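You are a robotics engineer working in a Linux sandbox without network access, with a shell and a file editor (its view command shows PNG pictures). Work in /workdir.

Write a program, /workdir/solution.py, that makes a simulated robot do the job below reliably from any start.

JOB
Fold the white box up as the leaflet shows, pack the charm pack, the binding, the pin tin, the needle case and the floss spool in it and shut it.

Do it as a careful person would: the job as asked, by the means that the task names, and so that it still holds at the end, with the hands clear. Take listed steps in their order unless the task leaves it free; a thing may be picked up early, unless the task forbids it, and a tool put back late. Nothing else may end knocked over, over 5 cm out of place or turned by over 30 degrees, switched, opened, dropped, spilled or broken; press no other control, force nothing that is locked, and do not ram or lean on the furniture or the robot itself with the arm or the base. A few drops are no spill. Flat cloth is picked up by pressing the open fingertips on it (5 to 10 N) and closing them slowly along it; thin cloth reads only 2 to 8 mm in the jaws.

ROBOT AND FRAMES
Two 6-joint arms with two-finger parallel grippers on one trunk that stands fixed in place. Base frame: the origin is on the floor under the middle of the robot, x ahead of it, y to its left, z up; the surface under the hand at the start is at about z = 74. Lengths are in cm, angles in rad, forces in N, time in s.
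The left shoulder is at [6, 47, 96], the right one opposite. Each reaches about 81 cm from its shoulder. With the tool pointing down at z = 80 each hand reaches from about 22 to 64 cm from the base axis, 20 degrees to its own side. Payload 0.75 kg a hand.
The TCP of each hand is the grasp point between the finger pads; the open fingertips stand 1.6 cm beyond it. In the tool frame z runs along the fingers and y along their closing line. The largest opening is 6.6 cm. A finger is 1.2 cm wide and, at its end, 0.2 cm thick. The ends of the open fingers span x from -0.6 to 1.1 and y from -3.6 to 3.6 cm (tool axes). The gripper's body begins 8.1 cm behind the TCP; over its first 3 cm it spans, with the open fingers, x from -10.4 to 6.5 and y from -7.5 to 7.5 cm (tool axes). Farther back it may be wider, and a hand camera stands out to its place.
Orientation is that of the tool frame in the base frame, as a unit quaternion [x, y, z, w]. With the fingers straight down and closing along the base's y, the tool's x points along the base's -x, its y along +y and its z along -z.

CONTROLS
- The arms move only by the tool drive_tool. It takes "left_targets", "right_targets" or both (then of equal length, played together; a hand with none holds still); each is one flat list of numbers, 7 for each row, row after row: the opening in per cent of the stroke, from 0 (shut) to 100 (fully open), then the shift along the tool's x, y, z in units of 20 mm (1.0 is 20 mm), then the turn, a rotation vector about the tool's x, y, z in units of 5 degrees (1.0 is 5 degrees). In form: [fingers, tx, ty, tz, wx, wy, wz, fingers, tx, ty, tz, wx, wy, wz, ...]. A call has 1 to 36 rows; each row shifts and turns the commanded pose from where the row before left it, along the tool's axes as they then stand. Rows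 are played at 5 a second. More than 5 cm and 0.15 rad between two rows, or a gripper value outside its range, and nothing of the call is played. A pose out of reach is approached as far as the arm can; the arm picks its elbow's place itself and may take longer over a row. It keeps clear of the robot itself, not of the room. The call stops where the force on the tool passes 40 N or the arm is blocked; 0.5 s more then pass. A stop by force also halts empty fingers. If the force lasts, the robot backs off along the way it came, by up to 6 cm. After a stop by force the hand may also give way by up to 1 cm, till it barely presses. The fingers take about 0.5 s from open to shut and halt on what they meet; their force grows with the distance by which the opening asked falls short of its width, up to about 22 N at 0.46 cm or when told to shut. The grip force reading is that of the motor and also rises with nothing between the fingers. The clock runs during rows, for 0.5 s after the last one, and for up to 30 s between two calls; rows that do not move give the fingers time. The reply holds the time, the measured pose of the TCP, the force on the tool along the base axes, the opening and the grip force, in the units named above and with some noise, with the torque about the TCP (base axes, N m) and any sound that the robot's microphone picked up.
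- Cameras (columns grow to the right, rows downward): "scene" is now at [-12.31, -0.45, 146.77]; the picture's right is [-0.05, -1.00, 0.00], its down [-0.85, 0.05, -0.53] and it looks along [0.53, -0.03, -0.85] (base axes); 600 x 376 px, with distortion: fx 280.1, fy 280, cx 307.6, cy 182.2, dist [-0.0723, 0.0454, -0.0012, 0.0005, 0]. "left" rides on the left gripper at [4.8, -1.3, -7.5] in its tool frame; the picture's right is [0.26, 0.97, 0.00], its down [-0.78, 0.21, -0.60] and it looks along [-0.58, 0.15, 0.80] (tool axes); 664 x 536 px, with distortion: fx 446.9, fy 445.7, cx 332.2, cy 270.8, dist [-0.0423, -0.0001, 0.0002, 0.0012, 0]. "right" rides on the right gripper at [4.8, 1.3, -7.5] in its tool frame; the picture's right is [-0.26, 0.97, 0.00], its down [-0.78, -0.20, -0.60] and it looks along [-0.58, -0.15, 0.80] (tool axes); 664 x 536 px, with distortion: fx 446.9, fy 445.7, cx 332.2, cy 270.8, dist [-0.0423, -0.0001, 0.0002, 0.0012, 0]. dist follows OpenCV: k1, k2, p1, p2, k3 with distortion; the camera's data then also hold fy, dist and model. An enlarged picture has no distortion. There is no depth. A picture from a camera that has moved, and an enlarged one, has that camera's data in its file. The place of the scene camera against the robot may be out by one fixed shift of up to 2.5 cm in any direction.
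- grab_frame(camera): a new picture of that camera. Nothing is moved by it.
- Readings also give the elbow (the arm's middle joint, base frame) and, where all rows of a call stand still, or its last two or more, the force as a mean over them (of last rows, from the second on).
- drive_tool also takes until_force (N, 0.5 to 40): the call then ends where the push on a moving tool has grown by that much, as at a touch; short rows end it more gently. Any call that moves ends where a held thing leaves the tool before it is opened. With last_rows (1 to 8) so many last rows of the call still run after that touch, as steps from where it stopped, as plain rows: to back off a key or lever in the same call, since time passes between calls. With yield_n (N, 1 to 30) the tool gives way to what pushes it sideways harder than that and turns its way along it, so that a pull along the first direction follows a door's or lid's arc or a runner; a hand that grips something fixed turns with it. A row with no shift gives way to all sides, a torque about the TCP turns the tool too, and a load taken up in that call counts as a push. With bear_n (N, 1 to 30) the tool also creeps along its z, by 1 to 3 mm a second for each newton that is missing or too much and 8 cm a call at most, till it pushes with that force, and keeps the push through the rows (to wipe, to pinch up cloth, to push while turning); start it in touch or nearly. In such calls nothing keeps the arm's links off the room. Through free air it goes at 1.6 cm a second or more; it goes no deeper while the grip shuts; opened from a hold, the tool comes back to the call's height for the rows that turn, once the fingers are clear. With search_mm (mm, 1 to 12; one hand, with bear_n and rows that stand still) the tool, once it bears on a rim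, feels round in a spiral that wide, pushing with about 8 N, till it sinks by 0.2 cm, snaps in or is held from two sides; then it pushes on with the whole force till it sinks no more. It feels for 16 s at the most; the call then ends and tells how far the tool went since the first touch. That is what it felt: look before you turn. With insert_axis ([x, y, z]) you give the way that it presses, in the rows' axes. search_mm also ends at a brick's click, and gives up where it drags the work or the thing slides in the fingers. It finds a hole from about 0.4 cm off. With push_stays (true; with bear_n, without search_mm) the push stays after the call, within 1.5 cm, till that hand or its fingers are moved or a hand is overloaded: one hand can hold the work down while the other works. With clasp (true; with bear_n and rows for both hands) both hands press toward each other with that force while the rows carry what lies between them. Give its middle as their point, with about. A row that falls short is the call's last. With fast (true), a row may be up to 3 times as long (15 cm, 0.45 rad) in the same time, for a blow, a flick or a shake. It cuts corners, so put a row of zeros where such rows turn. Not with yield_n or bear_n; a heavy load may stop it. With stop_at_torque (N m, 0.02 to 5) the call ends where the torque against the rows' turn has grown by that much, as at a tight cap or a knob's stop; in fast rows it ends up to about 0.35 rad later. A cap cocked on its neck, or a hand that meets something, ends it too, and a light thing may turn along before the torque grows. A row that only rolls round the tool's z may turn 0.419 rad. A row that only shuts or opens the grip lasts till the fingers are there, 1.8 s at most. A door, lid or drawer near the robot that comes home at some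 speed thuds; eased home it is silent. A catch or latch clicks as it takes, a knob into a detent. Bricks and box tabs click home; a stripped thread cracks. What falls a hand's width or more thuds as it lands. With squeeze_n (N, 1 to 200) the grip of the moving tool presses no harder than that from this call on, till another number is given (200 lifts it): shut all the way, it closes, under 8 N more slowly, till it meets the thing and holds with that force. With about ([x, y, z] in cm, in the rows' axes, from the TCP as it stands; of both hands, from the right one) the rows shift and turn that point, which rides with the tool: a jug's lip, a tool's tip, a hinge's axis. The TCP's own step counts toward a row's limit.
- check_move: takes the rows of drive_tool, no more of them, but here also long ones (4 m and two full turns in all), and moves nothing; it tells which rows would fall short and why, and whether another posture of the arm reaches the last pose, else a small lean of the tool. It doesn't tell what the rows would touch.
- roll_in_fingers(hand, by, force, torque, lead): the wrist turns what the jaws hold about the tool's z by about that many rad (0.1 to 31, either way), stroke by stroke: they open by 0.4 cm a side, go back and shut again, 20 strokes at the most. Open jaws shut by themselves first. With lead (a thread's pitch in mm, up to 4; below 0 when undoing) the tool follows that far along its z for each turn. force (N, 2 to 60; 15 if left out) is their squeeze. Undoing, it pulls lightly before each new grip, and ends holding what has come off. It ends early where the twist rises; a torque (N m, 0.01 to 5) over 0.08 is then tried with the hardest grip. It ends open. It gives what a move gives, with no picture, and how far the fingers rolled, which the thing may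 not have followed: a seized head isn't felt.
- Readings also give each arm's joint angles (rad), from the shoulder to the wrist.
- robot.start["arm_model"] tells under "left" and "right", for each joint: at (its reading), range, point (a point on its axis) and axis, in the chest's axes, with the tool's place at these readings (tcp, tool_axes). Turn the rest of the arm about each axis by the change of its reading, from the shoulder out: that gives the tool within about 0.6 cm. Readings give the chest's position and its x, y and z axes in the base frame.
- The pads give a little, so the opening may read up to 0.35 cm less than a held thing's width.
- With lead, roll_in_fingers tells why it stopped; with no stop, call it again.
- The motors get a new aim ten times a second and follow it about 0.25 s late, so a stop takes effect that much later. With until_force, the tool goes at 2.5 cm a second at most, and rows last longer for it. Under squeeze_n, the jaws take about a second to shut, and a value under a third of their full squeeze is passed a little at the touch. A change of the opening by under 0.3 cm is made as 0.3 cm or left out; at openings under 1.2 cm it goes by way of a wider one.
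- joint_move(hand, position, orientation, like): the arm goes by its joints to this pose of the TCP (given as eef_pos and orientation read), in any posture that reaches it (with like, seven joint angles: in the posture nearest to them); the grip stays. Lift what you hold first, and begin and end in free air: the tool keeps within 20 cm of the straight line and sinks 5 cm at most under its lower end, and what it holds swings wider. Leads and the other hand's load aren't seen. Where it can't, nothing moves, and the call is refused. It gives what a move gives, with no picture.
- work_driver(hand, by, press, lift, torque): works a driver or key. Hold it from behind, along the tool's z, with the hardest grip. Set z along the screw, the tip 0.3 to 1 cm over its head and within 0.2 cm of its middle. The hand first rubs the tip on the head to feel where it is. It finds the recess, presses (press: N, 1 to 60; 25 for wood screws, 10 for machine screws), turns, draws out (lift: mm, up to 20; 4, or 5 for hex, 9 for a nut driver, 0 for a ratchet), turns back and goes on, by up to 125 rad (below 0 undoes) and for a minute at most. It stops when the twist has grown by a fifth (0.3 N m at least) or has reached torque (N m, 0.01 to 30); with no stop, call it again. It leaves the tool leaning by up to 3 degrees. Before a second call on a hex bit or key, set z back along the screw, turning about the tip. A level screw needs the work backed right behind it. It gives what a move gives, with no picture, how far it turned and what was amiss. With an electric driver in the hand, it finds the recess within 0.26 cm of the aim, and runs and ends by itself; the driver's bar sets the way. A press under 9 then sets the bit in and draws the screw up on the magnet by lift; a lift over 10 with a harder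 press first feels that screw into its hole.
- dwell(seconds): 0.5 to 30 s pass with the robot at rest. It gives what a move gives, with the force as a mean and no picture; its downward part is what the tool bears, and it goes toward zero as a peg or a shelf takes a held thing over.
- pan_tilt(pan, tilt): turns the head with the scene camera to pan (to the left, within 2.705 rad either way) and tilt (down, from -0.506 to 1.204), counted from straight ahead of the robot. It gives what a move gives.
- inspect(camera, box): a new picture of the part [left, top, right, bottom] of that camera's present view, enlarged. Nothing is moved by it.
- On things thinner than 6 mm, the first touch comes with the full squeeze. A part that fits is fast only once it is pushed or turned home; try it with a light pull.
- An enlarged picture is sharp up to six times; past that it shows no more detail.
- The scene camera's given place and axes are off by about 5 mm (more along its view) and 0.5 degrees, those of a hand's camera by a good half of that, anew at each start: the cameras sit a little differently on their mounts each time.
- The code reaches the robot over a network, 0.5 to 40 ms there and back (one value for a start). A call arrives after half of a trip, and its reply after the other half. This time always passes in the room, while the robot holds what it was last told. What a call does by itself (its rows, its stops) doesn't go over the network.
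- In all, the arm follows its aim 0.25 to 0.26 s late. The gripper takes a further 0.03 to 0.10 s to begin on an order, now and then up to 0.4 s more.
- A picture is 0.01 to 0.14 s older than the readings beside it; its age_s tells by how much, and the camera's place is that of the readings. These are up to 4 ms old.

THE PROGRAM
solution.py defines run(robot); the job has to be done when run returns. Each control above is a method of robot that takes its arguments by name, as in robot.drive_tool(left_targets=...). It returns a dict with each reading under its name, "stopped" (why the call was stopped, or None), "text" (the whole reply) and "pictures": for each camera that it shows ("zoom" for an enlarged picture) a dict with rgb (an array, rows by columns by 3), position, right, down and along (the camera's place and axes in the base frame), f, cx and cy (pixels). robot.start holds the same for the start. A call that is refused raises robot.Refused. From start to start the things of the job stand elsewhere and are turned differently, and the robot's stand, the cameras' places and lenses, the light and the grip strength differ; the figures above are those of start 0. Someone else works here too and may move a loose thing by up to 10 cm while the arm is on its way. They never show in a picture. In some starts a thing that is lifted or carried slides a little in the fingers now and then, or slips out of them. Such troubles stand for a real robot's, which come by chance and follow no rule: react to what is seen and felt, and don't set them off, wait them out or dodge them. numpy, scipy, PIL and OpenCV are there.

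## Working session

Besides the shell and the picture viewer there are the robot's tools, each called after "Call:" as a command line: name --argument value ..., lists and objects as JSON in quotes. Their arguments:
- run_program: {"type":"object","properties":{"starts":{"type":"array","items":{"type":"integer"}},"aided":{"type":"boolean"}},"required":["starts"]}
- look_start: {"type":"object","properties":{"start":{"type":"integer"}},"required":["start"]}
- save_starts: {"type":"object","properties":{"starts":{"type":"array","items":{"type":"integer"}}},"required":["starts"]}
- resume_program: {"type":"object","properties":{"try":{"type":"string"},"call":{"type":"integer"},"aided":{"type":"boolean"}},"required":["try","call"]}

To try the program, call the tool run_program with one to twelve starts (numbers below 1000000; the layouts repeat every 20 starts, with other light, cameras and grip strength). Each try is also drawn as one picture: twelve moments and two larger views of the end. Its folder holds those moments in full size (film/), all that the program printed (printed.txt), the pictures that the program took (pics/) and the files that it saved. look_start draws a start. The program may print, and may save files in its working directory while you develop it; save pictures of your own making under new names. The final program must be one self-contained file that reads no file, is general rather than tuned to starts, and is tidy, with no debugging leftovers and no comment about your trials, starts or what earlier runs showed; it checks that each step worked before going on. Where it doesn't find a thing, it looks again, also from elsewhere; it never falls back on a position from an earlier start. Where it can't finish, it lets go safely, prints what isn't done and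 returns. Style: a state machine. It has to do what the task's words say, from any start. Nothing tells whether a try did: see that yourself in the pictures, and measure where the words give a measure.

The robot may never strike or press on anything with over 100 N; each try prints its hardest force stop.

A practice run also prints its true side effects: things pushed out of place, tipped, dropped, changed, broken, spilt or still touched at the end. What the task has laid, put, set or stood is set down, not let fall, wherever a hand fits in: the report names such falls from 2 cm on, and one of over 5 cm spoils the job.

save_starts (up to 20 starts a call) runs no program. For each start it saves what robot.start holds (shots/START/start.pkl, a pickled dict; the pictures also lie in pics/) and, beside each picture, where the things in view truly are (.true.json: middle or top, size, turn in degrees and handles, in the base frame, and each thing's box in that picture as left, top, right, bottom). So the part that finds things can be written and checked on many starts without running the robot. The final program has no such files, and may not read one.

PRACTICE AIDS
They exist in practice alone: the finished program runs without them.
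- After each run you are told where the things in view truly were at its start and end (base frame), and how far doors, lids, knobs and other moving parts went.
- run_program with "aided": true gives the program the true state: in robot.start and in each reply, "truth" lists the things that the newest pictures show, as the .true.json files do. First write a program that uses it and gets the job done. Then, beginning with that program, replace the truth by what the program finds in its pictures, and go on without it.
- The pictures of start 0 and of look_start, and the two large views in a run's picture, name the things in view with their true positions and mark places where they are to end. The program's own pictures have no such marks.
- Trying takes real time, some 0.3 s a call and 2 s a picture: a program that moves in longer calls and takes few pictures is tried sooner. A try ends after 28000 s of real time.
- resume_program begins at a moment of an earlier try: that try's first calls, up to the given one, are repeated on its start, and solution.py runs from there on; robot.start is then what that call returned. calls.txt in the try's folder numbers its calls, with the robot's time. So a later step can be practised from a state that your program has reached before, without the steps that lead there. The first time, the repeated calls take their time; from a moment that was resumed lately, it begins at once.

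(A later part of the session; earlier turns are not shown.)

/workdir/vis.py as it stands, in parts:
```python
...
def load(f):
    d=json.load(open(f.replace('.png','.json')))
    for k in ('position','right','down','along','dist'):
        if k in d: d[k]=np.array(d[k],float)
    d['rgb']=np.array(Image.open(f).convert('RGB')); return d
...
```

View /workdir/v/a.png

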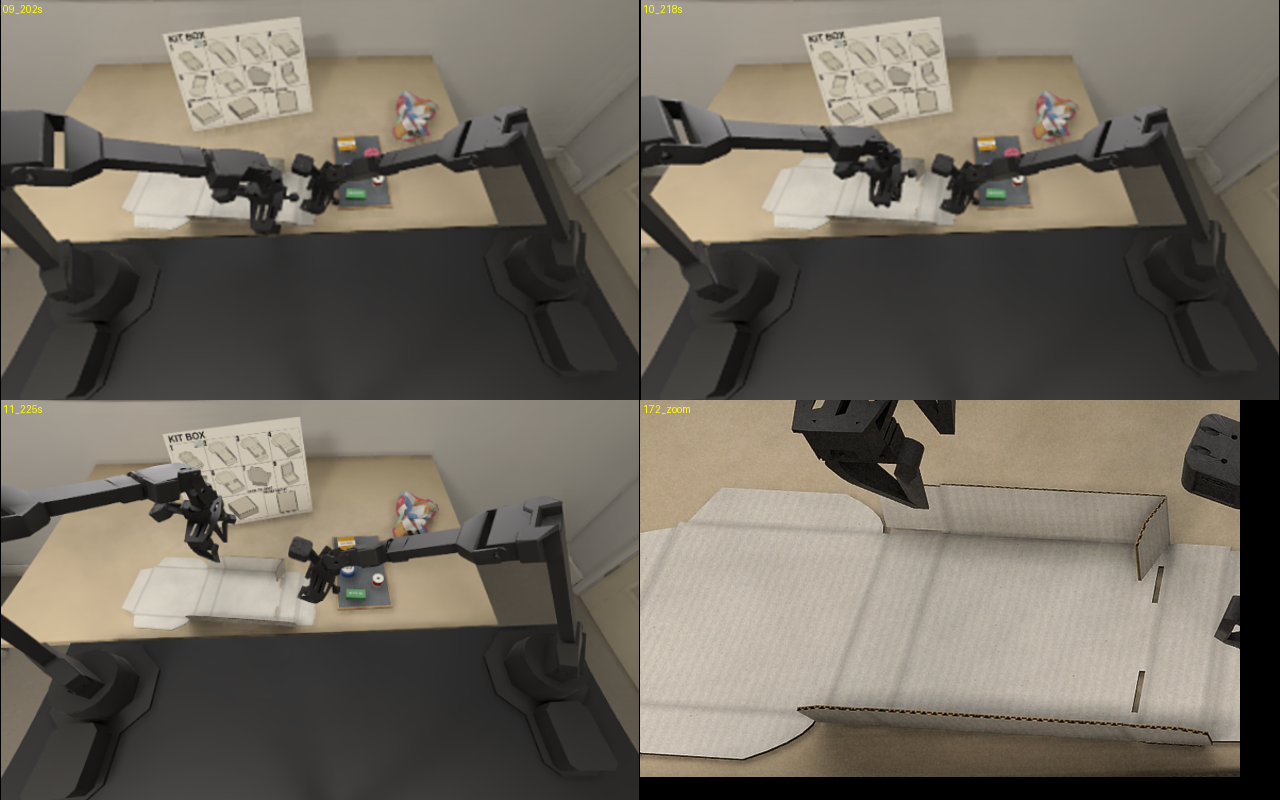

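```bash
cd /workdir && ls && cat lib.py && cat lib2.py && cat fold.py && cat solution.py
```

```text
__pycache__
fits4.pkl
flat.py
fold.py
geo.py
kin.py
lib.py
lib2.py
mont.py
pics
runs
sag.py
short.py
shots
solution.py
start0
t.py
t2.py
v
vis.py
import numpy as np, pickle, json, time
from scipy.spatial.transform import Rotation as Rot, Slerp

DOWN = np.array([[-1,0,0],[0,1,0],[0,0,-1.]])
def rot(axis, deg):
    if isinstance(axis,str): axis={'x':[1,0,0],'y':[0,1,0],'z':[0,0,1]}[axis]
    a=np.array(axis,float); return Rot.from_rotvec(a/np.linalg.norm(a)*np.radians(deg)).as_matrix()
def meas(r,h):
    return np.array(r[h+'_eef_pos'],float), Rot.from_quat(r[h+'_orientation']).as_matrix()
class Bot:
    def __init__(s, robot):
        s.r = robot; s.last = robot.start; s.log=[]
        s.cmd = {h:meas(robot.start,h) for h in ('left','right')}
        s.g={h:min(100,robot.start[h+'_gripper_width']/6.6*100) for h in ('left','right')}
    def note(s,tag,r):
        s.log.append((tag,{k:v for k,v in r.items() if k not in('pictures',)},{h:s.cmd[h] for h in s.cmd}))
        if 'left_eef_pos' in r: s.last=r
    def save(s): pickle.dump(s.log,open('log.pkl','wb'))
    def rows(s,h,way,step=3.0,turn=0.12):
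        out=[]
        for w in way:
            p,R=np.array(w[0],float),w[1]
            if len(w)>2 and w[2] is not None: g1=w[2]
            else: g1=s.g[h]
            p0,R0 = s.cmd[h]
            rv = Rot.from_matrix(R0.T@R).as_rotvec()
            n = int(max(1,np.ceil(np.linalg.norm(p-p0)/step-1e-6),np.ceil(np.linalg.norm(rv)/turn-1e-6)))
            Rc=R0
            for i in range(n):
                out.append([float(x) for x in [g1]+list(Rc.T@(p-p0)/n/2)+list(np.degrees(rv/n)/5)])
                Rc = Rc@Rot.from_rotvec(rv/n).as_matrix()
            s.cmd[h]=(p,R); s.g[h]=g1
        return out
    def path(s,h,way,step=3.0,turn=0.12,tag='',quiet=False,**kw):
        rows=s.rows(h,way,step,turn)
        for i in range(0,len(rows),36):
            r = s.r.drive_tool(**{h+'_targets':sum(rows[i:i+36],[])},**kw)
            s.note(tag,r)
            if r['stopped']:
                s.cmd[h]=meas(r,h); break
        if not quiet: s.show(h,tag,r)
        return r
    def show(s,h,tag,r):
        p,R=meas(r,h)
        print(f"{tag} {h[0]} t={r['t']} cmd={np.round(s.cmd[h][0],2)} err={np.round(p-s.cmd[h][0],2)} rerr={np.round(np.degrees(Rot.from_matrix(R@s.cmd[h][1].T).as_rotvec()),1)} F={r[h+'_contact_force']} w={r[h+'_gripper_width']} {r['stopped'] or ''}")
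    def go(s,h,p,R=None,g=None,**kw):
        return s.path(h,[(p,s.cmd[h][1] if R is None else R,g)],**kw)
    def pic(s,cam,tag=''):
        r=s.r.grab_frame(camera=cam); s.note('pic '+cam+' '+tag,r); return r
    def zoom(s,cam,box,tag=''):
        r=s.r.inspect(camera=cam,box=[int(x) for x in box]); s.note('zoom '+cam+' '+tag,r); return r
    def zoom_at(s,cam,pic,P,w):
        d=np.array(P)-pic['position']; z=d@pic['along']
        x,y=d@pic['right']/z,d@pic['down']/z
        r2=x*x+y*y; k=1+pic['dist'][0]*r2+pic['dist'][1]*r2*r2
        cx,cy=pic['cx']+pic['f']*x*k,pic['cy']+pic['f']*y*k
        H,W=pic['rgb'].shape[:2]
        hw=w/2/z*pic['f']; hh=hw*H/W
        return s.zoom(cam,[max(0,cx-hw),max(0,cy-hh),min(W,cx+hw),min(H,cy+hh)])
def tool(yaw=0,tilt=0,toward=0):
    """yaw: turn about the vertical; tilt: fingers lean so that they point toward azimuth 'toward'."""
    ax=[np.sin(np.radians(toward)),-np.cos(np.radians(toward)),0]
    return rot(ax,tilt)@rot('z',yaw)@DOWN
from kin import Arm, IDX
CAL={0:{'left':[0.94,1.25,-1.42,-2.98,1.52,2.69],'right':[1.37,0.34,-0.09,-3.24,-2.11,1.01]}}
SHORT={'left side':'Ls','right side':'Rs','front wall':'Fw','wall top':'Wt','inner wall':'Iw','back wall':'Bw','left front ear':'LF','right front ear':'RF','left back ear':'LB','right back ear':'RB','lid':'Lid','lid flap':'Tk','left lid wing':'LW','right lid wing':'RW'}
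class Dev(Bot):
    """Works in true coordinates of the fingertip point (tool z + 1.6), in the frame of the box."""
    def __init__(s,robot,start=0,box=None):
        super().__init__(robot)
        am=pickle.load(open(f'/workdir/shots/{start}/start.pkl','rb'))['arm_model']
        s.arm={h:Arm(am[h]) for h in ('left','right')}
        s.dq={h:np.radians(CAL[start][h]) for h in s.arm}
        s.q={h:np.array(robot.start[h+'_joint angles'])[IDX] for h in s.arm}
        s.c,s.Rb=np.array([43.08,22.2,74.]),rot('z',-6.2)
        s.ang={}
    def tips(s,h,r=None):
        r=r or s.last; p,R=meas(r,h); q=np.array(r[h+'_joint angles'])[IDX]; A=s.arm[h]
        p0,R0=A.fk(q); p1,R1=A.fk(q+s.dq[h]); Rt=R1@R0.T@R
        return s.Rb.T@(p+p1-p0+1.6*Rt[:,2]-s.c), s.Rb.T@Rt
    def conv(s,h,p,R):
        R=s.Rb@R; p=s.c+s.Rb@np.array(p,float)-1.6*R[:,2]; A=s.arm[h]
        q,e=A.ik(p,R,np.array(s.last[h+'_joint angles'])[IDX])
        if e>0.1: print('IK miss',h,p.round(1),round(e,2))
        p0,R0=A.fk(q); p1,R1=A.fk(q-s.dq[h])
        return p+p1-p0,R1@R0.T@R
    def mv(s,h,way,tag='',step=2.0,say=True,**kw):
        if not isinstance(way,list): way=[way]
        r=s.path(h,[s.conv(h,w[0],w[1])+tuple(w[2:]) for w in way],step=step,tag=tag,quiet=True,**kw)
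        if say: s.tell(h,tag,r,way[-1][0])
        return r
    def settle(s,h,p,R,g=None,n=2,tag='',axes=(1,1,1),**kw):
        p=np.array(p,float); off=np.zeros(3)
        s.mv(h,(p,R,g),say=False,**kw)
        for i in range(n):
            e=(p-s.tips(h)[0])*axes
            if np.abs(e).max()<0.08: break
            off+=e; s.mv(h,(p+off,R,g),say=False)
        s.tell(h,tag,s.last,p); return off
    def tell(s,h,tag,r,aim=None):
        p,R=s.tips(h,r); F=s.Rb.T@np.array(r[h+'_contact_force'])
        snd=[l for l in r['text'].split('\n') if 'sound' in l or 'heard' in l]
        print(f"[{len(s.log)}] {tag} {h[0]} aim={np.round(aim,1) if aim is not None else ''} tip={np.round(p,2)} F={np.round(F).astype(int)} w={r[h+'_gripper_width']} {(r['stopped'] or '')[:60]} {snd or ''} | {s.truth(r)}")
    def truth(s,r):
        out=''
        for t in r.get('truth') or []:
            n=t['name'][10:]
            if t['name']=='white box':
                d=s.Rb.T@(np.array(t['centre'])-s.c); s.tb=t
                dy=t['yaw']-np.degrees(np.arctan2(s.Rb[1,0],s.Rb[0,0]))
                if np.abs(d-[0,0,0.1]).max()>0.15 or abs(dy)>0.7 or t['tilt']: out+=f"box{np.round(d,1)} yaw{dy:.0f} tilt{t['tilt']} "
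            elif t['name'].startswith('white box') and n in SHORT:
                s.ang[SHORT[n]]=t['now']
                if abs(t['now'])>0.5: out+=f"{SHORT[n]}={t['now']:.0f} "
        return out
    def rebox(s,r=None):
        r=r or s.last; T={t['name']:t for t in r['truth']}; t=T['white box']
        yaw=t['yaw']
        for n,k in (('front wall',180),('back wall',0),('left side',90),('right side',-90)):
            if 'white box '+n in T:
                d=np.array(T['white box '+n]['pivot'])-t['centre']
                y=np.degrees(np.arctan2(d[1],d[0]))-90-k; y=(y+180)%360-180
                yaw=0.5*(yaw+y) if abs(yaw-y)<2 else y; break
        s.c,s.Rb=np.r_[t['centre'][:2],74.],rot('z',yaw)
        print('box',s.c,round(yaw,1))
def hand_on(H,out,phi,w,d=0.0,z=0.0,flip=1):
    """Pose of the tip centre when the inner fingertip is d inside hinge point H; out = outward unit vector; phi = inward lean."""
    out=np.array(out,float); up=np.array([0,0,1.]); a=np.radians(phi)
    y=out*np.cos(a)+up*np.sin(a); zt=out*np.sin(a)-up*np.cos(a)
    p=np.array(H,float)-d*out+z*up+y*w/2
    y=y*flip
    return p,np.array([np.cross(y,zt),y,zt]).T
def still(b,h,g,n=1,tag='',say=True,**kw):
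    b.g[h]=g
    r=b.r.drive_tool(**{h+'_targets':[g,0,0,0,0,0,0]*n},**kw); b.note(tag,r)
    if say: b.tell(h,tag,r)
    return r
def raw(b,h,rows,tag='',say=True,**kw):
    r=b.r.drive_tool(**{h+'_targets':[float(x) for row in rows for x in row]},**kw); b.note(tag,r); b.g[h]=rows[-1][0]
    b.cmd[h]=meas(r,h)
    if say: b.tell(h,tag,r)
    return r
import numpy as np, pickle
from scipy.spatial.transform import Rotation as Rot
from kin import Arm, IDX
from lib import rot, meas, DOWN, tool, SHORT, CAL
np.set_printoptions(suppress=True,linewidth=200)
KJ=np.array([43,265,227,10,37,10.4])*100
UP=np.array([0,0,1.])
def rv(v): return Rot.from_rotvec(v).as_matrix()
def rl(R): return Rot.from_matrix(R).as_rotvec()
class Hand:
    """Poses are those of the point between the fingertips, in the frame of the box."""
    def __init__(s,rig,name,am,dq):
        s.rig=rig; s.n=name; s.arm=Arm(am); s.dq=np.radians(dq)
        s.cmd=meas(rig.last,name); s.g=rig.last[name+'_gripper_width']; s.off=np.zeros(6); s.aim=None
    @property
    def q(s): return np.array(s.rig.last[s.n+'_joint angles'])[IDX]
    @property
    def w(s): return s.rig.last[s.n+'_gripper_width']
    @property
    def F(s): return s.rig.Rb.T@np.array(s.rig.last[s.n+'_contact_force'])
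    def pose(s):
        b=s.rig; p,R=meas(b.last,s.n); q=s.q
        p0,R0=s.arm.fk(q); p1,R1=s.arm.fk(q+s.dq); Rt=R1@R0.T@R
        return b.Rb.T@(p+p1-p0+1.6*Rt[:,2]-b.c), b.Rb.T@Rt
    def conv(s,p,R,push=None,at=None,q=None):
        b=s.rig; p=np.array(p,float)
        at=b.c+b.Rb@(p if at is None else np.array(at,float))
        R=b.Rb@R; p=b.c+b.Rb@p-1.6*R[:,2]; A=s.arm
        q,e=A.ik(p,R,s.q if q is None else q)
        if e>0.1: print('IK miss',s.n,p.round(1),round(e,2),q.round(2))
        d=-s.dq
        if push is not None:
            f=b.Rb@np.array(push,float); d=d+A.jac(q).T@np.r_[f,np.cross(at-p,f)]/KJ
        p0,R0=A.fk(q); p1,R1=A.fk(q+d)
        p,R=p+p1-p0,R1@R0.T@R
        tip=p+1.6*R[:,2]+s.off[:3]; R=rv(s.off[3:])@R
        return tip-1.6*R[:,2],R,q
    def rows(s,way,step,turn):
        out=[]; q=None
        for w in way:
            w=tuple(w)+(None,)*(5-len(w)); p,R,q=s.conv(w[0],w[1],w[3],w[4],q)
            g0=s.g; g1=g0 if w[2] is None else w[2]; p0,R0=s.cmd; r=rl(R0.T@R)
            n=int(max(1,np.ceil(np.linalg.norm(p-p0)/step-1e-6),np.ceil(np.linalg.norm(r)/turn-1e-6)))
            for i in range(n):
                out.append(np.r_[np.clip(g1/6.6*100,0,100),(R0@rv(r*i/n)).T@(p-p0)/n/2,np.degrees(r/n)/5])
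            s.cmd=(p,R); s.g=g1; s.aim=w
        return out
    def go(s,way,tag=None,step=2.5,turn=0.12,**kw):
        if not isinstance(way,list): way=[way]
        rows=s.rows(way,step,turn)
        for i in range(0,len(rows),36):
            r=s.rig.call('drive_tool',**{s.n+'_targets':[float(x) for x in np.ravel(rows[i:i+36])]},**kw)
            if r['stopped']:
                print('   STOP',r['stopped'][:90]); s.cmd=meas(r,s.n); break
        if tag is not None: s.tell(tag)
        return r
    def err(s):
        p,R=s.pose(); return np.r_[np.array(s.aim[0])-p,rl(s.aim[1]@R.T)]
    def learn(s,mask=(1,1,1,1,1,1),gain=1.0):
        e=s.err()*mask*gain; Rb=s.rig.Rb
        s.off=np.clip(s.off+np.r_[Rb@e[:3],Rb@e[3:]],-np.r_[[1.5]*3,[.08]*3],np.r_[[1.5]*3,[.08]*3])
    def settle(s,way,tag=None,n=3,mask=(1,1,1,1,1,1),tol=0.1,**kw):
        s.go(way,**kw)
        for i in range(n):
            e=s.err()*mask
            if np.abs(e[:3]).max()<tol and np.abs(e[3:]).max()<tol/10: break
            s.learn(mask,0.8); s.go(s.aim)
        if tag is not None: s.tell(tag)
    def tell(s,tag):
        e=-s.err(); p,R=s.pose()
        print(f"[{s.rig.n}] {tag} {s.n[0]} p={np.round(p,1)} e={np.round(e[:3],2)} {np.round(np.degrees(e[3:]),1)} F={np.round(s.F).astype(int)} w={s.w} | {s.rig.truth()}")
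class Rig:
    def __init__(s,robot,start=0,n=0):
        s.r=robot; s.last=robot.start; s.n=n; s.ang={}; s.T={}
        am=pickle.load(open(f'/workdir/shots/{start}/start.pkl','rb'))['arm_model']
        s.c,s.Rb=np.array([43.08,22.2,74.]),rot('z',-6.2)
        s.L,s.R=[Hand(s,h,am[h],CAL[start][h]) for h in ('left','right')]
        s.take(robot.start)
    def take(s,r):
        if 'left_eef_pos' in r: s.last=r
        for t in r.get('truth') or []:
            s.T[t['name']]=t
            if t['name'][10:] in SHORT: s.ang[SHORT[t['name'][10:]]]=t['now']
        for l in r['text'].split('\n'):
            if any(k in l.lower() for k in ('sound','click','thud','crack')): print('   SOUND',l[:100])
    def call(s,f,**kw):
        r=getattr(s.r,f)(**kw); s.n+=1; s.take(r); return r
    def pic(s,cam): return s.call('grab_frame',camera=cam)['pictures'][cam]
    def look(s,w=45,at=(0,5,3)):
        pic=s.r.start['pictures']['scene'] if 'scene' in s.r.start.get('pictures',{}) else s.pic('scene')
        d=s.c+s.Rb@np.array(at,float)-pic['position']; z=d@pic['along']
        cx,cy=pic['cx']+pic['f']*(d@pic['right'])/z,pic['cy']+pic['f']*(d@pic['down'])/z
        hw=w/2/z*pic['f']; hh=hw*376/600
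        return s.call('inspect',camera='scene',box=[int(max(0,cx-hw)),int(max(0,cy-hh)),int(cx+hw),int(cy+hh)])
    def boxpose(s):
        t=s.T['white box']; yaw=t['yaw']; ys=[]
        for a,b,k in (('left side','right side',0),('front wall','back wall',90)):
            if 'white box '+a in s.T and 'white box '+b in s.T:
                d=np.array(s.T['white box '+b]['pivot'])-s.T['white box '+a]['pivot']
                ys.append((np.degrees(np.arctan2(d[1],d[0]))-k+180)%360-180)
        if ys and abs(np.mean(ys)-yaw)<1.5: yaw=np.mean(ys)
        return np.r_[t['centre'][:2],74.],yaw
    def truth(s):
        if 'white box' not in s.T: return ''
        t=s.T['white box']; c,yaw=s.boxpose(); d=s.Rb.T@(np.array(t['centre'])-s.c); out=''
        dy=yaw-np.degrees(np.arctan2(s.Rb[1,0],s.Rb[0,0]))
        if np.abs(d-[0,0,0.1]).max()>0.15 or abs(dy)>0.7 or t['tilt']: out+=f"box{np.round(d,1)} yaw{dy:.0f} tilt{t['tilt']} "
        old=getattr(s,'old',{}); s.old=dict(s.ang)
        return out+' '.join(f'{k}={v:.0f}' for k,v in s.ang.items() if abs(v-old.get(k,0))>0.6)
    def rebox(s):
        s.c,yaw=s.boxpose(); s.Rb=rot('z',yaw); print('box',s.c[:2],round(yaw,1),' '.join(f'{k}={v:.0f}' for k,v in s.ang.items() if abs(v)>0.5))
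def straddle(tip,out,lean,w,flip):
    """Pose with the inner fingertip at 'tip', the outer one toward 'out', leaning inward by 'lean' degrees."""
    out=np.array(out,float); a=np.radians(lean)
    y=out*np.cos(a)+UP*np.sin(a); z=out*np.sin(a)-UP*np.cos(a)
    return np.array(tip,float)+y*w/2,np.array([np.cross(y*flip,z),y*flip,z]).T
from lib2 import *
def cosd(a): return np.cos(np.radians(a))
def sind(a): return np.sin(np.radians(a))
U,V=np.array([1.,0,0]),np.array([0,1.,0])
class Straddle:
    """One fingertip pins the card inside a crease, the other one works the panel outside it."""
    def __init__(s,H,out,flip): s.H=H; s.out=np.array(out,float); s.flip=flip; s.lean=0; s.trim=0
    def tip(s):
        p,R=s.H.pose(); return p-s.flip*R[:,1]*s.H.w/2
    def at(s,tip,lean,w): return straddle(tip,s.out,lean,w,s.flip)
    def work(s,lean,w,g,N,tag=None,bias=2,n=None,**kw):
        H=s.H; tip=s.tip(); l0,w0=s.lean,H.w
        n=n or int(max(1,np.ceil(abs(lean-l0)/5.5),np.ceil(abs(w-w0)/0.45)))
        H.go([s.at(tip,l0+(lean-l0)*t,w0+(w-w0)*t)+(g if abs(g-w0)<1.0 else w0+(g-w0)*t,-(N+s.trim*(N>0))*UP-bias*s.out,tip) for t in np.arange(1,n+1)/n],tag,**kw)
        s.lean=lean
        if N>0: s.trim=np.clip(s.trim+0.5*(N+3-H.F[2]),-7,4)
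def gap_for(th,d,lean):
    """Opening at which the outer fingertip holds the panel at angle th."""
    n=np.array([sind(th),-cosd(th)])
    return (0.15-n@[-d,0.15])/(n@[cosd(lean),sind(lean)])-0.3
def stroke(b,H,hinge,out,flip,W,th0,last,N=14,S=6,hold=12,v=True):
    hinge=np.array(hinge,float); out=np.array(out,float); A=Straddle(H,out,flip)
    t=(lambda x:x) if v else (lambda x:None)
    first=th0<6
    if th0<12: N,S=N+5,11
    d=0.3 if first else min(W-0.6,6.0-W*cosd(th0)); A.lean=l0=-2.5 if first else -1
    w0=min(6.6,d+W*cosd(th0)+0.6)
    tip=hinge-d*out
    H.go(A.at(tip+7*UP,l0,w0)+(w0,),squeeze_n=S)
    H.settle(A.at(tip+1.2*UP,l0,w0))
    H.go([A.at(tip-0.1*UP,l0,w0),A.at(tip-0.1*UP,l0,w0)+(w0,-5*UP,tip)],step=0.5)
    start=A.tip(); d=(hinge-start)@out
    A.work(l0,w0,w0,N,bias=0)
    wc=d+W*cosd(th0)-0.15
    A.work(l0,wc,wc-0.6,N,t('close'),n=3)
    top=45 if th0<55 else 32
    wend=max(0.5,gap_for(last,d,min(top,38)))
    if th0<30: A.work(top,H.w-(0.1 if first else 0.5),H.w-0.95,N,t('roll'))
    else:
        for l in (top/3,top*2/3,min(top,38)):
            A.work(l,max(wend,H.w-0.7),max(wend,H.w-0.95),N,t(f'roll{l:.0f}'))
        for i in range(7):
            w=H.w; A.work(A.lean,max(wend,w-0.6),max(wend,w-0.9),N,t('squeeze'),squeeze_n=10)
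            if not b.last['stopped'] and (H.w>w-0.2 or H.w<wend+0.2): break
        if H.w<wend+0.4: b.call('dwell',seconds=hold); H.tell(f'held {wend:.2f}')
    A.work(A.lean-8,min(6.6,H.w+2),min(6.6,H.w+2.2),N*0.7,bias=0,squeeze_n=200)
    A.work(3,6.6,6.6,N*0.6,bias=0)
    A.work(3,6.6,6.6,0,bias=0)
    tip=A.tip(); H.go([A.at(tip+0.8*UP,3,6.6),A.at(tip+7.5*UP,3,6.6)])
    print('   d',d.round(2),'drift',(tip-start).round(2),end=' '); b.rebox()
def ear(b,H,s,e,ths,yaw=90,hold=8):
    """s: +1 right, -1 left; e: -1 front, +1 back."""
    z=2.7; axis=np.array([s*(9.15+4.2*cosd(ths)),e*9.3,z]); R=tool(yaw)
    def P(th,r=3.2,extra=0,w=6.6,dz=0):
        d=e*V*cosd(th)-s*U*sind(th); n=s*U*cosd(th)+e*V*sind(th)
        t=0.15+max(0,cosd(th))*0.9+abs(sind(th))*1.0+extra
        return axis+r*d+t*n+s*U*w/2+dz*UP,R,w
    H.go(P(0,extra=0.8,dz=5),squeeze_n=200); H.settle(P(0,extra=0.8))
    for a in (0,50,100): H.go([P(th) for th in np.arange(a+10,a+51,10)],f'ear{a+50}',step=0.8); H.learn(gain=0.5)
    c=axis-e*3.0*V; c[0]=s*9.0
    H.go([(c+s*U*(w/2-1.3)*(w>2.6),R,w) for w in (5.5,4.5,3.5,2.6,1.8,1.0)],'squeeze')
    b.call('dwell',seconds=hold)
    H.go([(c+s*U*(w/2-1.3)*(w>2.6),R,w) for w in (2.6,4.5,6.6)]+[P(th) for th in (140,120,100,85)]+[P(85,extra=0.3,dz=5)],'off',step=1.2)
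    b.rebox()
def pin(b,H,p,R,N=15,w=6.6):
    p=np.array(p,float)
    H.go((p+6*UP,R,w),squeeze_n=200); H.settle((p+1.2*UP,R)); H.go([(p-0.1*UP,R),(p-0.1*UP,R,w,-5*UP)],step=0.5)
    H.go((H.pose()[0],R,w,-N*UP),'pin')
def unpin(b,H):
    p,R=H.pose(); H.go([(p,R),(p+0.8*UP,R),(p+7*UP,R)])
def drag(b,H,c,yaw):
    R=tool(-90); p=np.array([0,3,0.])
    pin(b,H,p,R,10)
    p=H.pose()[0]; Q=b.Rb.T@rot('z',yaw); p1=b.Rb.T@(np.r_[c,74]-b.c)+Q@p
    H.go([(p+(p1-p)*t,rv(rl(Q)*t)@R,6.6,-10*UP) for t in np.linspace(0,1,10)[1:]],'drag')
    for i in range(2):
        H.learn((1,1,0,0,0,1)); H.go(H.aim,'fix')
    H.off[:]=0; unpin(b,H); b.rebox()
import sys; sys.path.insert(0,'/workdir')
from fold import *
def run(robot):
    robot.start=robot.drive_tool(left_targets=[100,0,0,0,0,0,0])
    b=Rig(robot); L,R=b.L,b.R; b.rebox()
    for i in range(6):
        if b.ang['Rs']<74: stroke(b,L,(9.15,4,0),U,1,4.8,b.ang['Rs'],140,v=False)
    L.go(((0,-3,12),tool(0))); L.go(((9,-5,10),tool(90)))
    Rp=tool(80,38,80)
    R.go(((-5,-30,16),Rp),step=4)
    pin(b,R,(0,-16,0),Rp,16)
    ear(b,L,1,-1,b.ang['Rs'])
    L.go(((0,-3,12),tool(90)))
    ear(b,L,-1,-1,b.ang['Ls'])
    L.go(((0,3,12),tool(90))); unpin(b,R); b.look()
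```

```bash
cd /workdir && cat kin.py && cat vis.py && cat flat.py && cat t2.py
```

```text
import numpy as np, pickle
from scipy.spatial.transform import Rotation as Rot
IDX=[0,1,3,4,5,6]
def rv(a,t):
    K=np.array([[0,-a[2],a[1]],[a[2],0,-a[0]],[-a[1],a[0],0]]); return np.eye(3)+np.sin(t)*K+(1-np.cos(t))*K@K
class Arm:
    def __init__(s,m,chest=(0,0,96)):
        s.q0=np.array(m['at'])[IDX]; s.pt=np.array(m['point'])[IDX]+chest; s.ax=np.array(m['axis'])[IDX]; s.ax/=np.linalg.norm(s.ax,axis=1)[:,None]
        s.rng=np.array(m['range'])[IDX]; s.tcp=np.array(m['tcp'])+chest; s.R=Rot.from_matrix(np.array(m['tool_axes']).T).as_matrix()
    def fk(s,q,full=False):
        R=np.eye(3); t=np.zeros(3); pts=[];axs=[]
        for i in range(6):
            pts.append(R@s.pt[i]+t); axs.append(R@s.ax[i])
            Q=rv(s.ax[i],q[i]-s.q0[i]); t=t+R@(s.pt[i]-Q@s.pt[i]); R=R@Q
        p=R@s.tcp+t
        if full: return p,R@s.R,np.array(pts),np.array(axs)
        return p,R@s.R
    def jac(s,q):
        p,R,pts,axs=s.fk(q,True); return np.vstack([np.cross(axs,p-pts).T,axs.T])
    def ik(s,p,R,q=None,it=60):
        q=(s.q0 if q is None else q).copy()
        for _ in range(it):
            p0,R0=s.fk(q); e=np.r_[p-p0,20*Rot.from_matrix(R@R0.T).as_rotvec()]
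            if np.linalg.norm(e)<1e-3: break
            J=s.jac(q); J[3:]*=20
            d=np.linalg.solve(J.T@J+0.5*np.eye(6),J.T@e); d*=min(1,0.3/np.abs(d).max())
            q=np.clip(q+d,s.rng[:,0],s.rng[:,1])
        return q,np.linalg.norm(e)
def arms(start=0):
    d=pickle.load(open(f'/workdir/shots/{start}/start.pkl','rb'))
    return {h:Arm(d['arm_model'][h]) for h in ('left','right')}
import json, numpy as np, cv2
from PIL import Image
def load(f):
    d=json.load(open(f.replace('.png','.json')))
    for k in ('position','right','down','along','dist'):
        if k in d: d[k]=np.array(d[k],float)
    d['rgb']=np.array(Image.open(f).convert('RGB')); return d
def proj(pic,P):
    d=np.asarray(P,float)-pic['position']; z=d@pic['along']
    x,y=d@pic['right']/z,d@pic['down']/z
    if 'dist' in pic:
        k1,k2,p1,p2,k3=pic['dist']; r2=x*x+y*y; k=1+k1*r2+k2*r2*r2+k3*r2**3
        x,y=x*k+2*p1*x*y+p2*(r2+2*x*x), y*k+p1*(r2+2*y*y)+2*p2*x*y
    return np.stack([pic['cx']+pic['f']*x,pic['cy']+pic.get('fy',pic['f'])*y],-1)
from vis import *
from scipy.spatial.transform import Rotation as Rot
from scipy.ndimage import map_coordinates, gaussian_filter
# half outline (u>0), counter-clockwise chains; card lies to the left of the direction of travel
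HALF=[[(0,-19.6),(3.2,-19.6),(3.35,-19.88),(6.55,-19.88),(6.7,-19.6),(8.55,-19.6),(8.9,-14.5)],
      [(9.45,-15.2),(12.7,-15.2),(13.75,-13.2),(13.75,-9.3)],[(13.95,-9.3),(13.95,9.3)],[(13.75,9.3),(13.75,12.85),(12.7,14.78),(9.45,14.78)],
      [(8.75,15.1),(10.1,15.7),(11.1,16.9),(12.65,19.4),(12.65,30.35),(8.75,31.9)],[(8.15,32.6),(7.0,36.5),(0,36.5)],
      [(3.2,-9.18),(3.2,-8.7),(6.85,-8.7),(6.85,-9.18),(3.2,-9.18)]]
def samples(half=HALF,step=0.5):
    P=[];N=[];I=[];k=0
    for ch in half:
        for a,b in zip(ch[:-1],ch[1:]):
            a=np.array(a);b=np.array(b);L=np.linalg.norm(b-a);d=(b-a)/L
            if L>1:
                for t in np.linspace(0.3,L-0.3,max(2,int(L/step))):
                    for s in (1,-1):
                        P.append((a+d*t)*[s,1]);N.append(np.array([d[1],-d[0]])*[s,1]);I.append((k,t/L,s))
            k+=1
    P=np.c_[P,np.full(len(P),0.3)];N=np.c_[N,np.zeros(len(N))]
    return P,N,np.array(I)
def moved(pic,x):
    R=Rot.from_rotvec(x[3:6]).as_matrix(); q=dict(pic); q['position']=pic['position']+x[:3]
    for k in ('right','down','along'): q[k]=R@pic[k]
    return q
def feature(rgb):
    f=rgb.astype(np.float32); return gaussian_filter(f[...,2],0.7)
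def search(pic,F,P,N,rad):
    q=proj(pic,P); T=np.cross(N,[0,0,1]); t=proj(pic,P+0.05*T)-q; t/=np.linalg.norm(t,axis=1)[:,None]
    n=np.c_[t[:,1],-t[:,0]]; n*=np.sign(((proj(pic,P+0.05*N)-q)*n).sum(1))[:,None]
    H,W=F.shape; z=(P-pic['position'])@pic['along']
    ok=(q[:,0]>4)&(q[:,0]<W-5)&(q[:,1]>4)&(q[:,1]<H-5)&(z>3)
    d=(P-pic['position']); ok&=z>0.6*np.linalg.norm(d,axis=1)
    s=np.arange(-rad-3,rad+3.01,0.5)
    v=0
    for o in (-1.5,0,1.5):
        pts=q[:,None]+s[None,:,None]*n[:,None]+o*t[:,None]
        v=v+map_coordinates(F,[pts[...,1],pts[...,0]],order=1,mode='nearest')/3
    g=(v[:,4:-8]-v[:,8:-4])
    far=v[:,12:]; ins=v[:,:-12]
    lev=np.percentile(F,90)
    g=np.where((ins>0.6*lev),g,0)
    j=np.clip(g.argmax(1),1,g.shape[1]-2); r=np.arange(len(j))
    a,b,c=g[r,j-1],g[r,j],g[r,j+1]
    off=s[6:-6][j]+0.5*np.clip(0.5*(a-c)/np.minimum(a-2*b+c,-1e-6),-1,1)
    pf=q+(off+9)[:,None]*n
    ok&=(b>0.06*lev)&(map_coordinates(F,[pf[:,1],pf[:,0]],order=1,mode='nearest')>0.3*lev)
    return q+off[:,None]*n,n,ok
def fit(pic,P,N,x0=None,rads=(40,30,20,12,6,4,3,3)):
    F=feature(pic['rgb']); x=np.zeros(6) if x0 is None else x0.copy()
    for rad in rads:
        m,n,ok=search(moved(pic,x),F,P,N,rad)
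        if ok.sum()<10: return x,0,9,(m,n,ok)
        f=lambda x:((proj(moved(pic,x),P[ok])-m[ok])*n[ok]).sum(1)
        for it in range(6):
            r=f(x); J=np.array([(f(x+1e-4*e)-r)/1e-4 for e in np.eye(6)]).T
            w=1/(1+(r/(0.2*rad))**2)**2
            L=np.diag(np.r_[[1/1.0]*3,[1/0.06]*3]**2)*(0.15*rad)**2
            x=x-np.linalg.solve(J.T@(J*w[:,None])+L,J.T@(w*r)+L@x)
    r=f(x); inl=np.abs(r)<1.5
    return x,inl.sum(),np.sqrt(np.mean(r[inl]**2)),(m,n,ok)
def draw(pic,P):
    im=pic['rgb'].copy()
    z=(P-pic['position'])@pic['along']; d=np.linalg.norm(P-pic['position'],axis=1)
    for x,y in proj(pic,P[z>0.6*d]): cv2.circle(im,(int(round(x)),int(round(y))),1,(255,0,0),-1)
    return im
def boxpose(s):
    T={}
    for c in ['scene','left','right']:
        for t in json.load(open(f'/workdir/shots/{s%20}/pics/000_{c}.true.json'))['things']: T[t['name'].replace('white box','').strip()]=t
    M={'':(0,0),'left side':(-11.55,0),'front wall':(0,-12.07),'inner wall':(0,-17.5),'back wall':(0,12.07),'left back ear':(-11.55,12.02),'left front ear':(-11.55,-12.23),'right side':(11.55,0),'wall top':(0,-14.8)}
    A=np.array([M[k] for k in M if k in T]);B=np.array([T[k]['centre'][:2] for k in M if k in T])
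    a=A-A.mean(0);b=B-B.mean(0); th=np.arctan2((a[:,0]*b[:,1]-a[:,1]*b[:,0]).sum(),(a*b).sum())
    R=Rot.from_rotvec([0,0,th]).as_matrix(); return np.r_[B.mean(0)-R[:2,:2]@A.mean(0),74.0],R
from flat import *
from kin import *
import pickle
from scipy.optimize import least_squares
np.set_printoptions(precision=2,suppress=True,linewidth=150)
fits=pickle.load(open('fits4.pkl','rb'))
P0,N0,I=samples()
def campose(pic): return pic['position'],Rot.from_matrix(np.array([pic['right'],pic['down'],pic['along']]).T).as_matrix()
def setpose(pic,p,R):
    q=dict(pic); q['position']=p; q['right'],q['down'],q['along']=R.T; return q
for s in (0,3,6):
    c,Rb=boxpose(s); P=P0@Rb.T+c;N=N0@Rb.T; A=arms(s)
    for h in ('left','right'):
        D=[]
        for f,(x,n,rms,r) in fits.items():
            if f'start{s}/' in f and f.endswith(h+'.png') and n>60 and rms<0.52 and '037' not in f:
                pic=load(f); m,nn,ok=search(moved(pic,x),feature(pic['rgb']),P,N,3)
                q=np.array(r[h+'_joint angles'])[IDX]; p=np.array(r[h+'_eef_pos']); R=Rot.from_quat(r[h+'_orientation']).as_matrix()
                pf,Rf,pts,axs=A[h].fk(q,True)
                tau=np.array([axs[i]@sum(np.cross(pp-pts[i],[0,0,-mm]) for pp,mm,k in [((pts[1]+pts[2])/2,.8,1),((pts[2]+pts[4])/2,.9,2),((pts[4]+pf)/2,.9,5)] if k>=i) for i in range(6)])/30
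                D.append((pic,x,m[ok],nn[ok],P[ok],q,p,R,tau,f))
        def pred(z,d):
            pic,x,m,nn,PP,q,p,R,tau,f=d
            p0,R0=A[h].fk(q); p1,R1=A[h].fk(q+z[:6]+z[12:18]*tau)
            dR=R1@R0.T; pt=p+p1-p0; Rt=dR@R
            cp,cR=campose(pic); lp=R.T@(cp-p)+z[6:9]; lR=Rot.from_rotvec(z[9:12]).as_matrix()@R.T@cR
            return setpose(pic,pt+Rt@lp,Rt@lR),pt
        sig=np.r_[[0.04]*6,[0.25]*3,[0.005]*3,1e-5,.02,.02,.02,.02,1e-5]
        def res(z):
            return np.concatenate([((proj(pred(z,d)[0],d[4])-d[2])*d[3]).sum(1)/10 for d in D]+[z/sig])
        o=least_squares(res,np.zeros(18),x_scale=sig); z=o.x
        print(s,h,'dq',np.degrees(z[:6]),'mount',z[6:9],np.degrees(z[9:12]),'flex',np.degrees(z[13:17]))
        E=[]
        for d in D:
            pp,pt=pred(z,d); mv=moved(d[0],d[1]); a,Ra=campose(pp); b,Rb2=campose(mv)
            e=b+Rb2@Ra.T@(pt-a)-pt; E.append(np.r_[e,np.degrees(Rot.from_matrix(Rb2@Ra.T).as_rotvec())])
        E=np.array(E); print('   rms',np.sqrt((E**2).mean(0)),'max',np.abs(E).max(0), 'px',np.sqrt(np.mean(res(z)[:-18]**2))*10)
```

```bash
cd /workdir && ls runs/018_start0 runs/018_start0/pics | head -40; tail -5 runs/018_start0/calls.txt; ls v; python3 -c "
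import json
for t in json.load(open('shots/0/pics/000_scene.true.json'))['things']: print(t)
"
```

```text
runs/018_start0:
calls.txt
film
film.png
pics
printed.txt
solution.py

runs/018_start0/pics:
171_scene.json
171_scene.png
172_zoom.json
172_zoom.png
139 221.5 s drive_tool
140 223.6 s drive_tool
141 225.3 s drive_tool
142 225.3 s grab_frame
143 225.3 s inspect
a.png
all0.png
all1.png
b.png
c.png
f0.png
f3.png
f6.png
{'name': 'white box', 'centre': [43.1, 22.2, 74.1], 'size': [18.3, 19.3, 0.3], 'yaw': -6.0, 'tilt': 0, 'foot_top_z': [74.0, 74.3], 'box': [197, 141, 266, 190]}
{'name': 'charm pack', 'centre': [52.4, -8.8, 75.7], 'size': [5.5, 5.5, 1.8], 'yaw': -86.0, 'tilt': 0, 'foot_top_z': [74.8, 76.6], 'box': [316, 128, 334, 145]}
{'name': 'white box inside', 'top': [43.1, 22.4, 74.3], 'size': [15.6, 15.6], 'yaw': -6.0}
{'name': 'binding', 'centre': [47.4, -16.4, 75.9], 'size': [5.0, 5.0, 2.2], 'yaw': -90.0, 'tilt': 0, 'foot_top_z': [74.8, 77.0], 'box': [341, 139, 356, 154]}
{'name': 'pin tin', 'centre': [42.4, -8.4, 75.7], 'size': [4.9, 4.9, 1.9], 'yaw': -90.0, 'tilt': 0, 'foot_top_z': [74.8, 76.7], 'box': [319, 152, 334, 167]}
{'name': 'needle case', 'centre': [33.4, -10.0, 75.6], 'size': [5.6, 2.8, 1.7], 'yaw': -96.0, 'tilt': 0, 'foot_top_z': [74.8, 76.5], 'box': [324, 178, 343, 189]}
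{'name': 'floss spool', 'centre': [37.9, -16.9, 76.0], 'size': [3.2, 3.0, 2.4], 'yaw': -90.0, 'tilt': 0, 'foot_top_z': [74.8, 77.2], 'box': [349, 163, 360, 176]}
{'name': 'white box left side', 'centre': [31.6, 23.5, 74.1], 'moves': 'turns', 'axis': [0.11, 0.99, 0.0], 'pivot': [34.0, 23.2, 74.1], 'now': 0.0, 'shut_open': [90.0, 0.0], 'box': [193, 186, 256, 204]}
{'name': 'white box front wall', 'centre': [41.8, 10.2, 74.1], 'moves': 'turns', 'axis': [-0.99, 0.11, 0.0], 'pivot': [42.0, 12.6, 74.1], 'now': -0.0, 'shut_open': [90.0, 0.0], 'box': [257, 144, 280, 191]}
{'name': 'white box wall top', 'centre': [41.5, 7.5, 74.1], 'moves': 'turns', 'axis': [-0.99, 0.11, 0.0], 'pivot': [41.5, 7.8, 74.1], 'now': -0.0, 'shut_open': [90.0, 0.0], 'box': [273, 145, 281, 190]}
{'name': 'white box left front ear', 'centre': [30.3, 11.3, 74.1], 'handles': [[31.0, 9.0, 74.1]], 'moves': 'turns', 'axis': [-0.99, 0.11, 0.0], 'pivot': [30.5, 14.2, 74.1], 'now': -0.0, 'shut_open': [90.0, 0.0], 'box': [254, 190, 275, 204]}
{'name': 'white box back wall', 'centre': [44.5, 34.2, 74.1], 'moves': 'turns', 'axis': [0.99, -0.11, 0.0], 'pivot': [44.2, 31.8, 74.1], 'now': -0.0, 'shut_open': [90.0, 0.0], 'box': [182, 141, 211, 186]}
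{'name': 'white box right side', 'centre': [54.6, 20.9, 74.1], 'moves': 'turns', 'axis': [-0.11, -0.99, 0.0], 'pivot': [52.2, 21.2, 74.1], 'now': 0.0, 'shut_open': [90.0, 0.0], 'box': [212, 131, 267, 144]}
{'name': 'white box inner wall', 'centre': [41.2, 4.8, 74.1], 'handles': [[41.0, 3.3, 74.1]], 'moves': 'turns', 'axis': [-0.99, 0.11, 0.0], 'pivot': [41.4, 7.2, 74.1], 'now': 0.0, 'shut_open': [90.0, 0.0], 'box': [275, 145, 296, 190]}
{'name': 'white box left back ear', 'centre': [33.0, 35.4, 74.1], 'handles': [[34.2, 37.4, 74.1]], 'moves': 'turns', 'axis': [0.99, -0.11, 0.0], 'pivot': [32.6, 32.8, 74.1], 'now': 0.0, 'shut_open': [90.0, 0.0], 'box': [177, 186, 197, 199]}
{'name': 'white box right front ear', 'centre': [53.2, 8.8, 74.1], 'handles': [[52.6, 6.5, 74.1]], 'moves': 'turns', 'axis': [-0.99, 0.11, 0.0], 'pivot': [53.6, 11.7, 74.1], 'now': -0.0, 'shut_open': [90.0, 0.0], 'box': [265, 134, 284, 145]}
```

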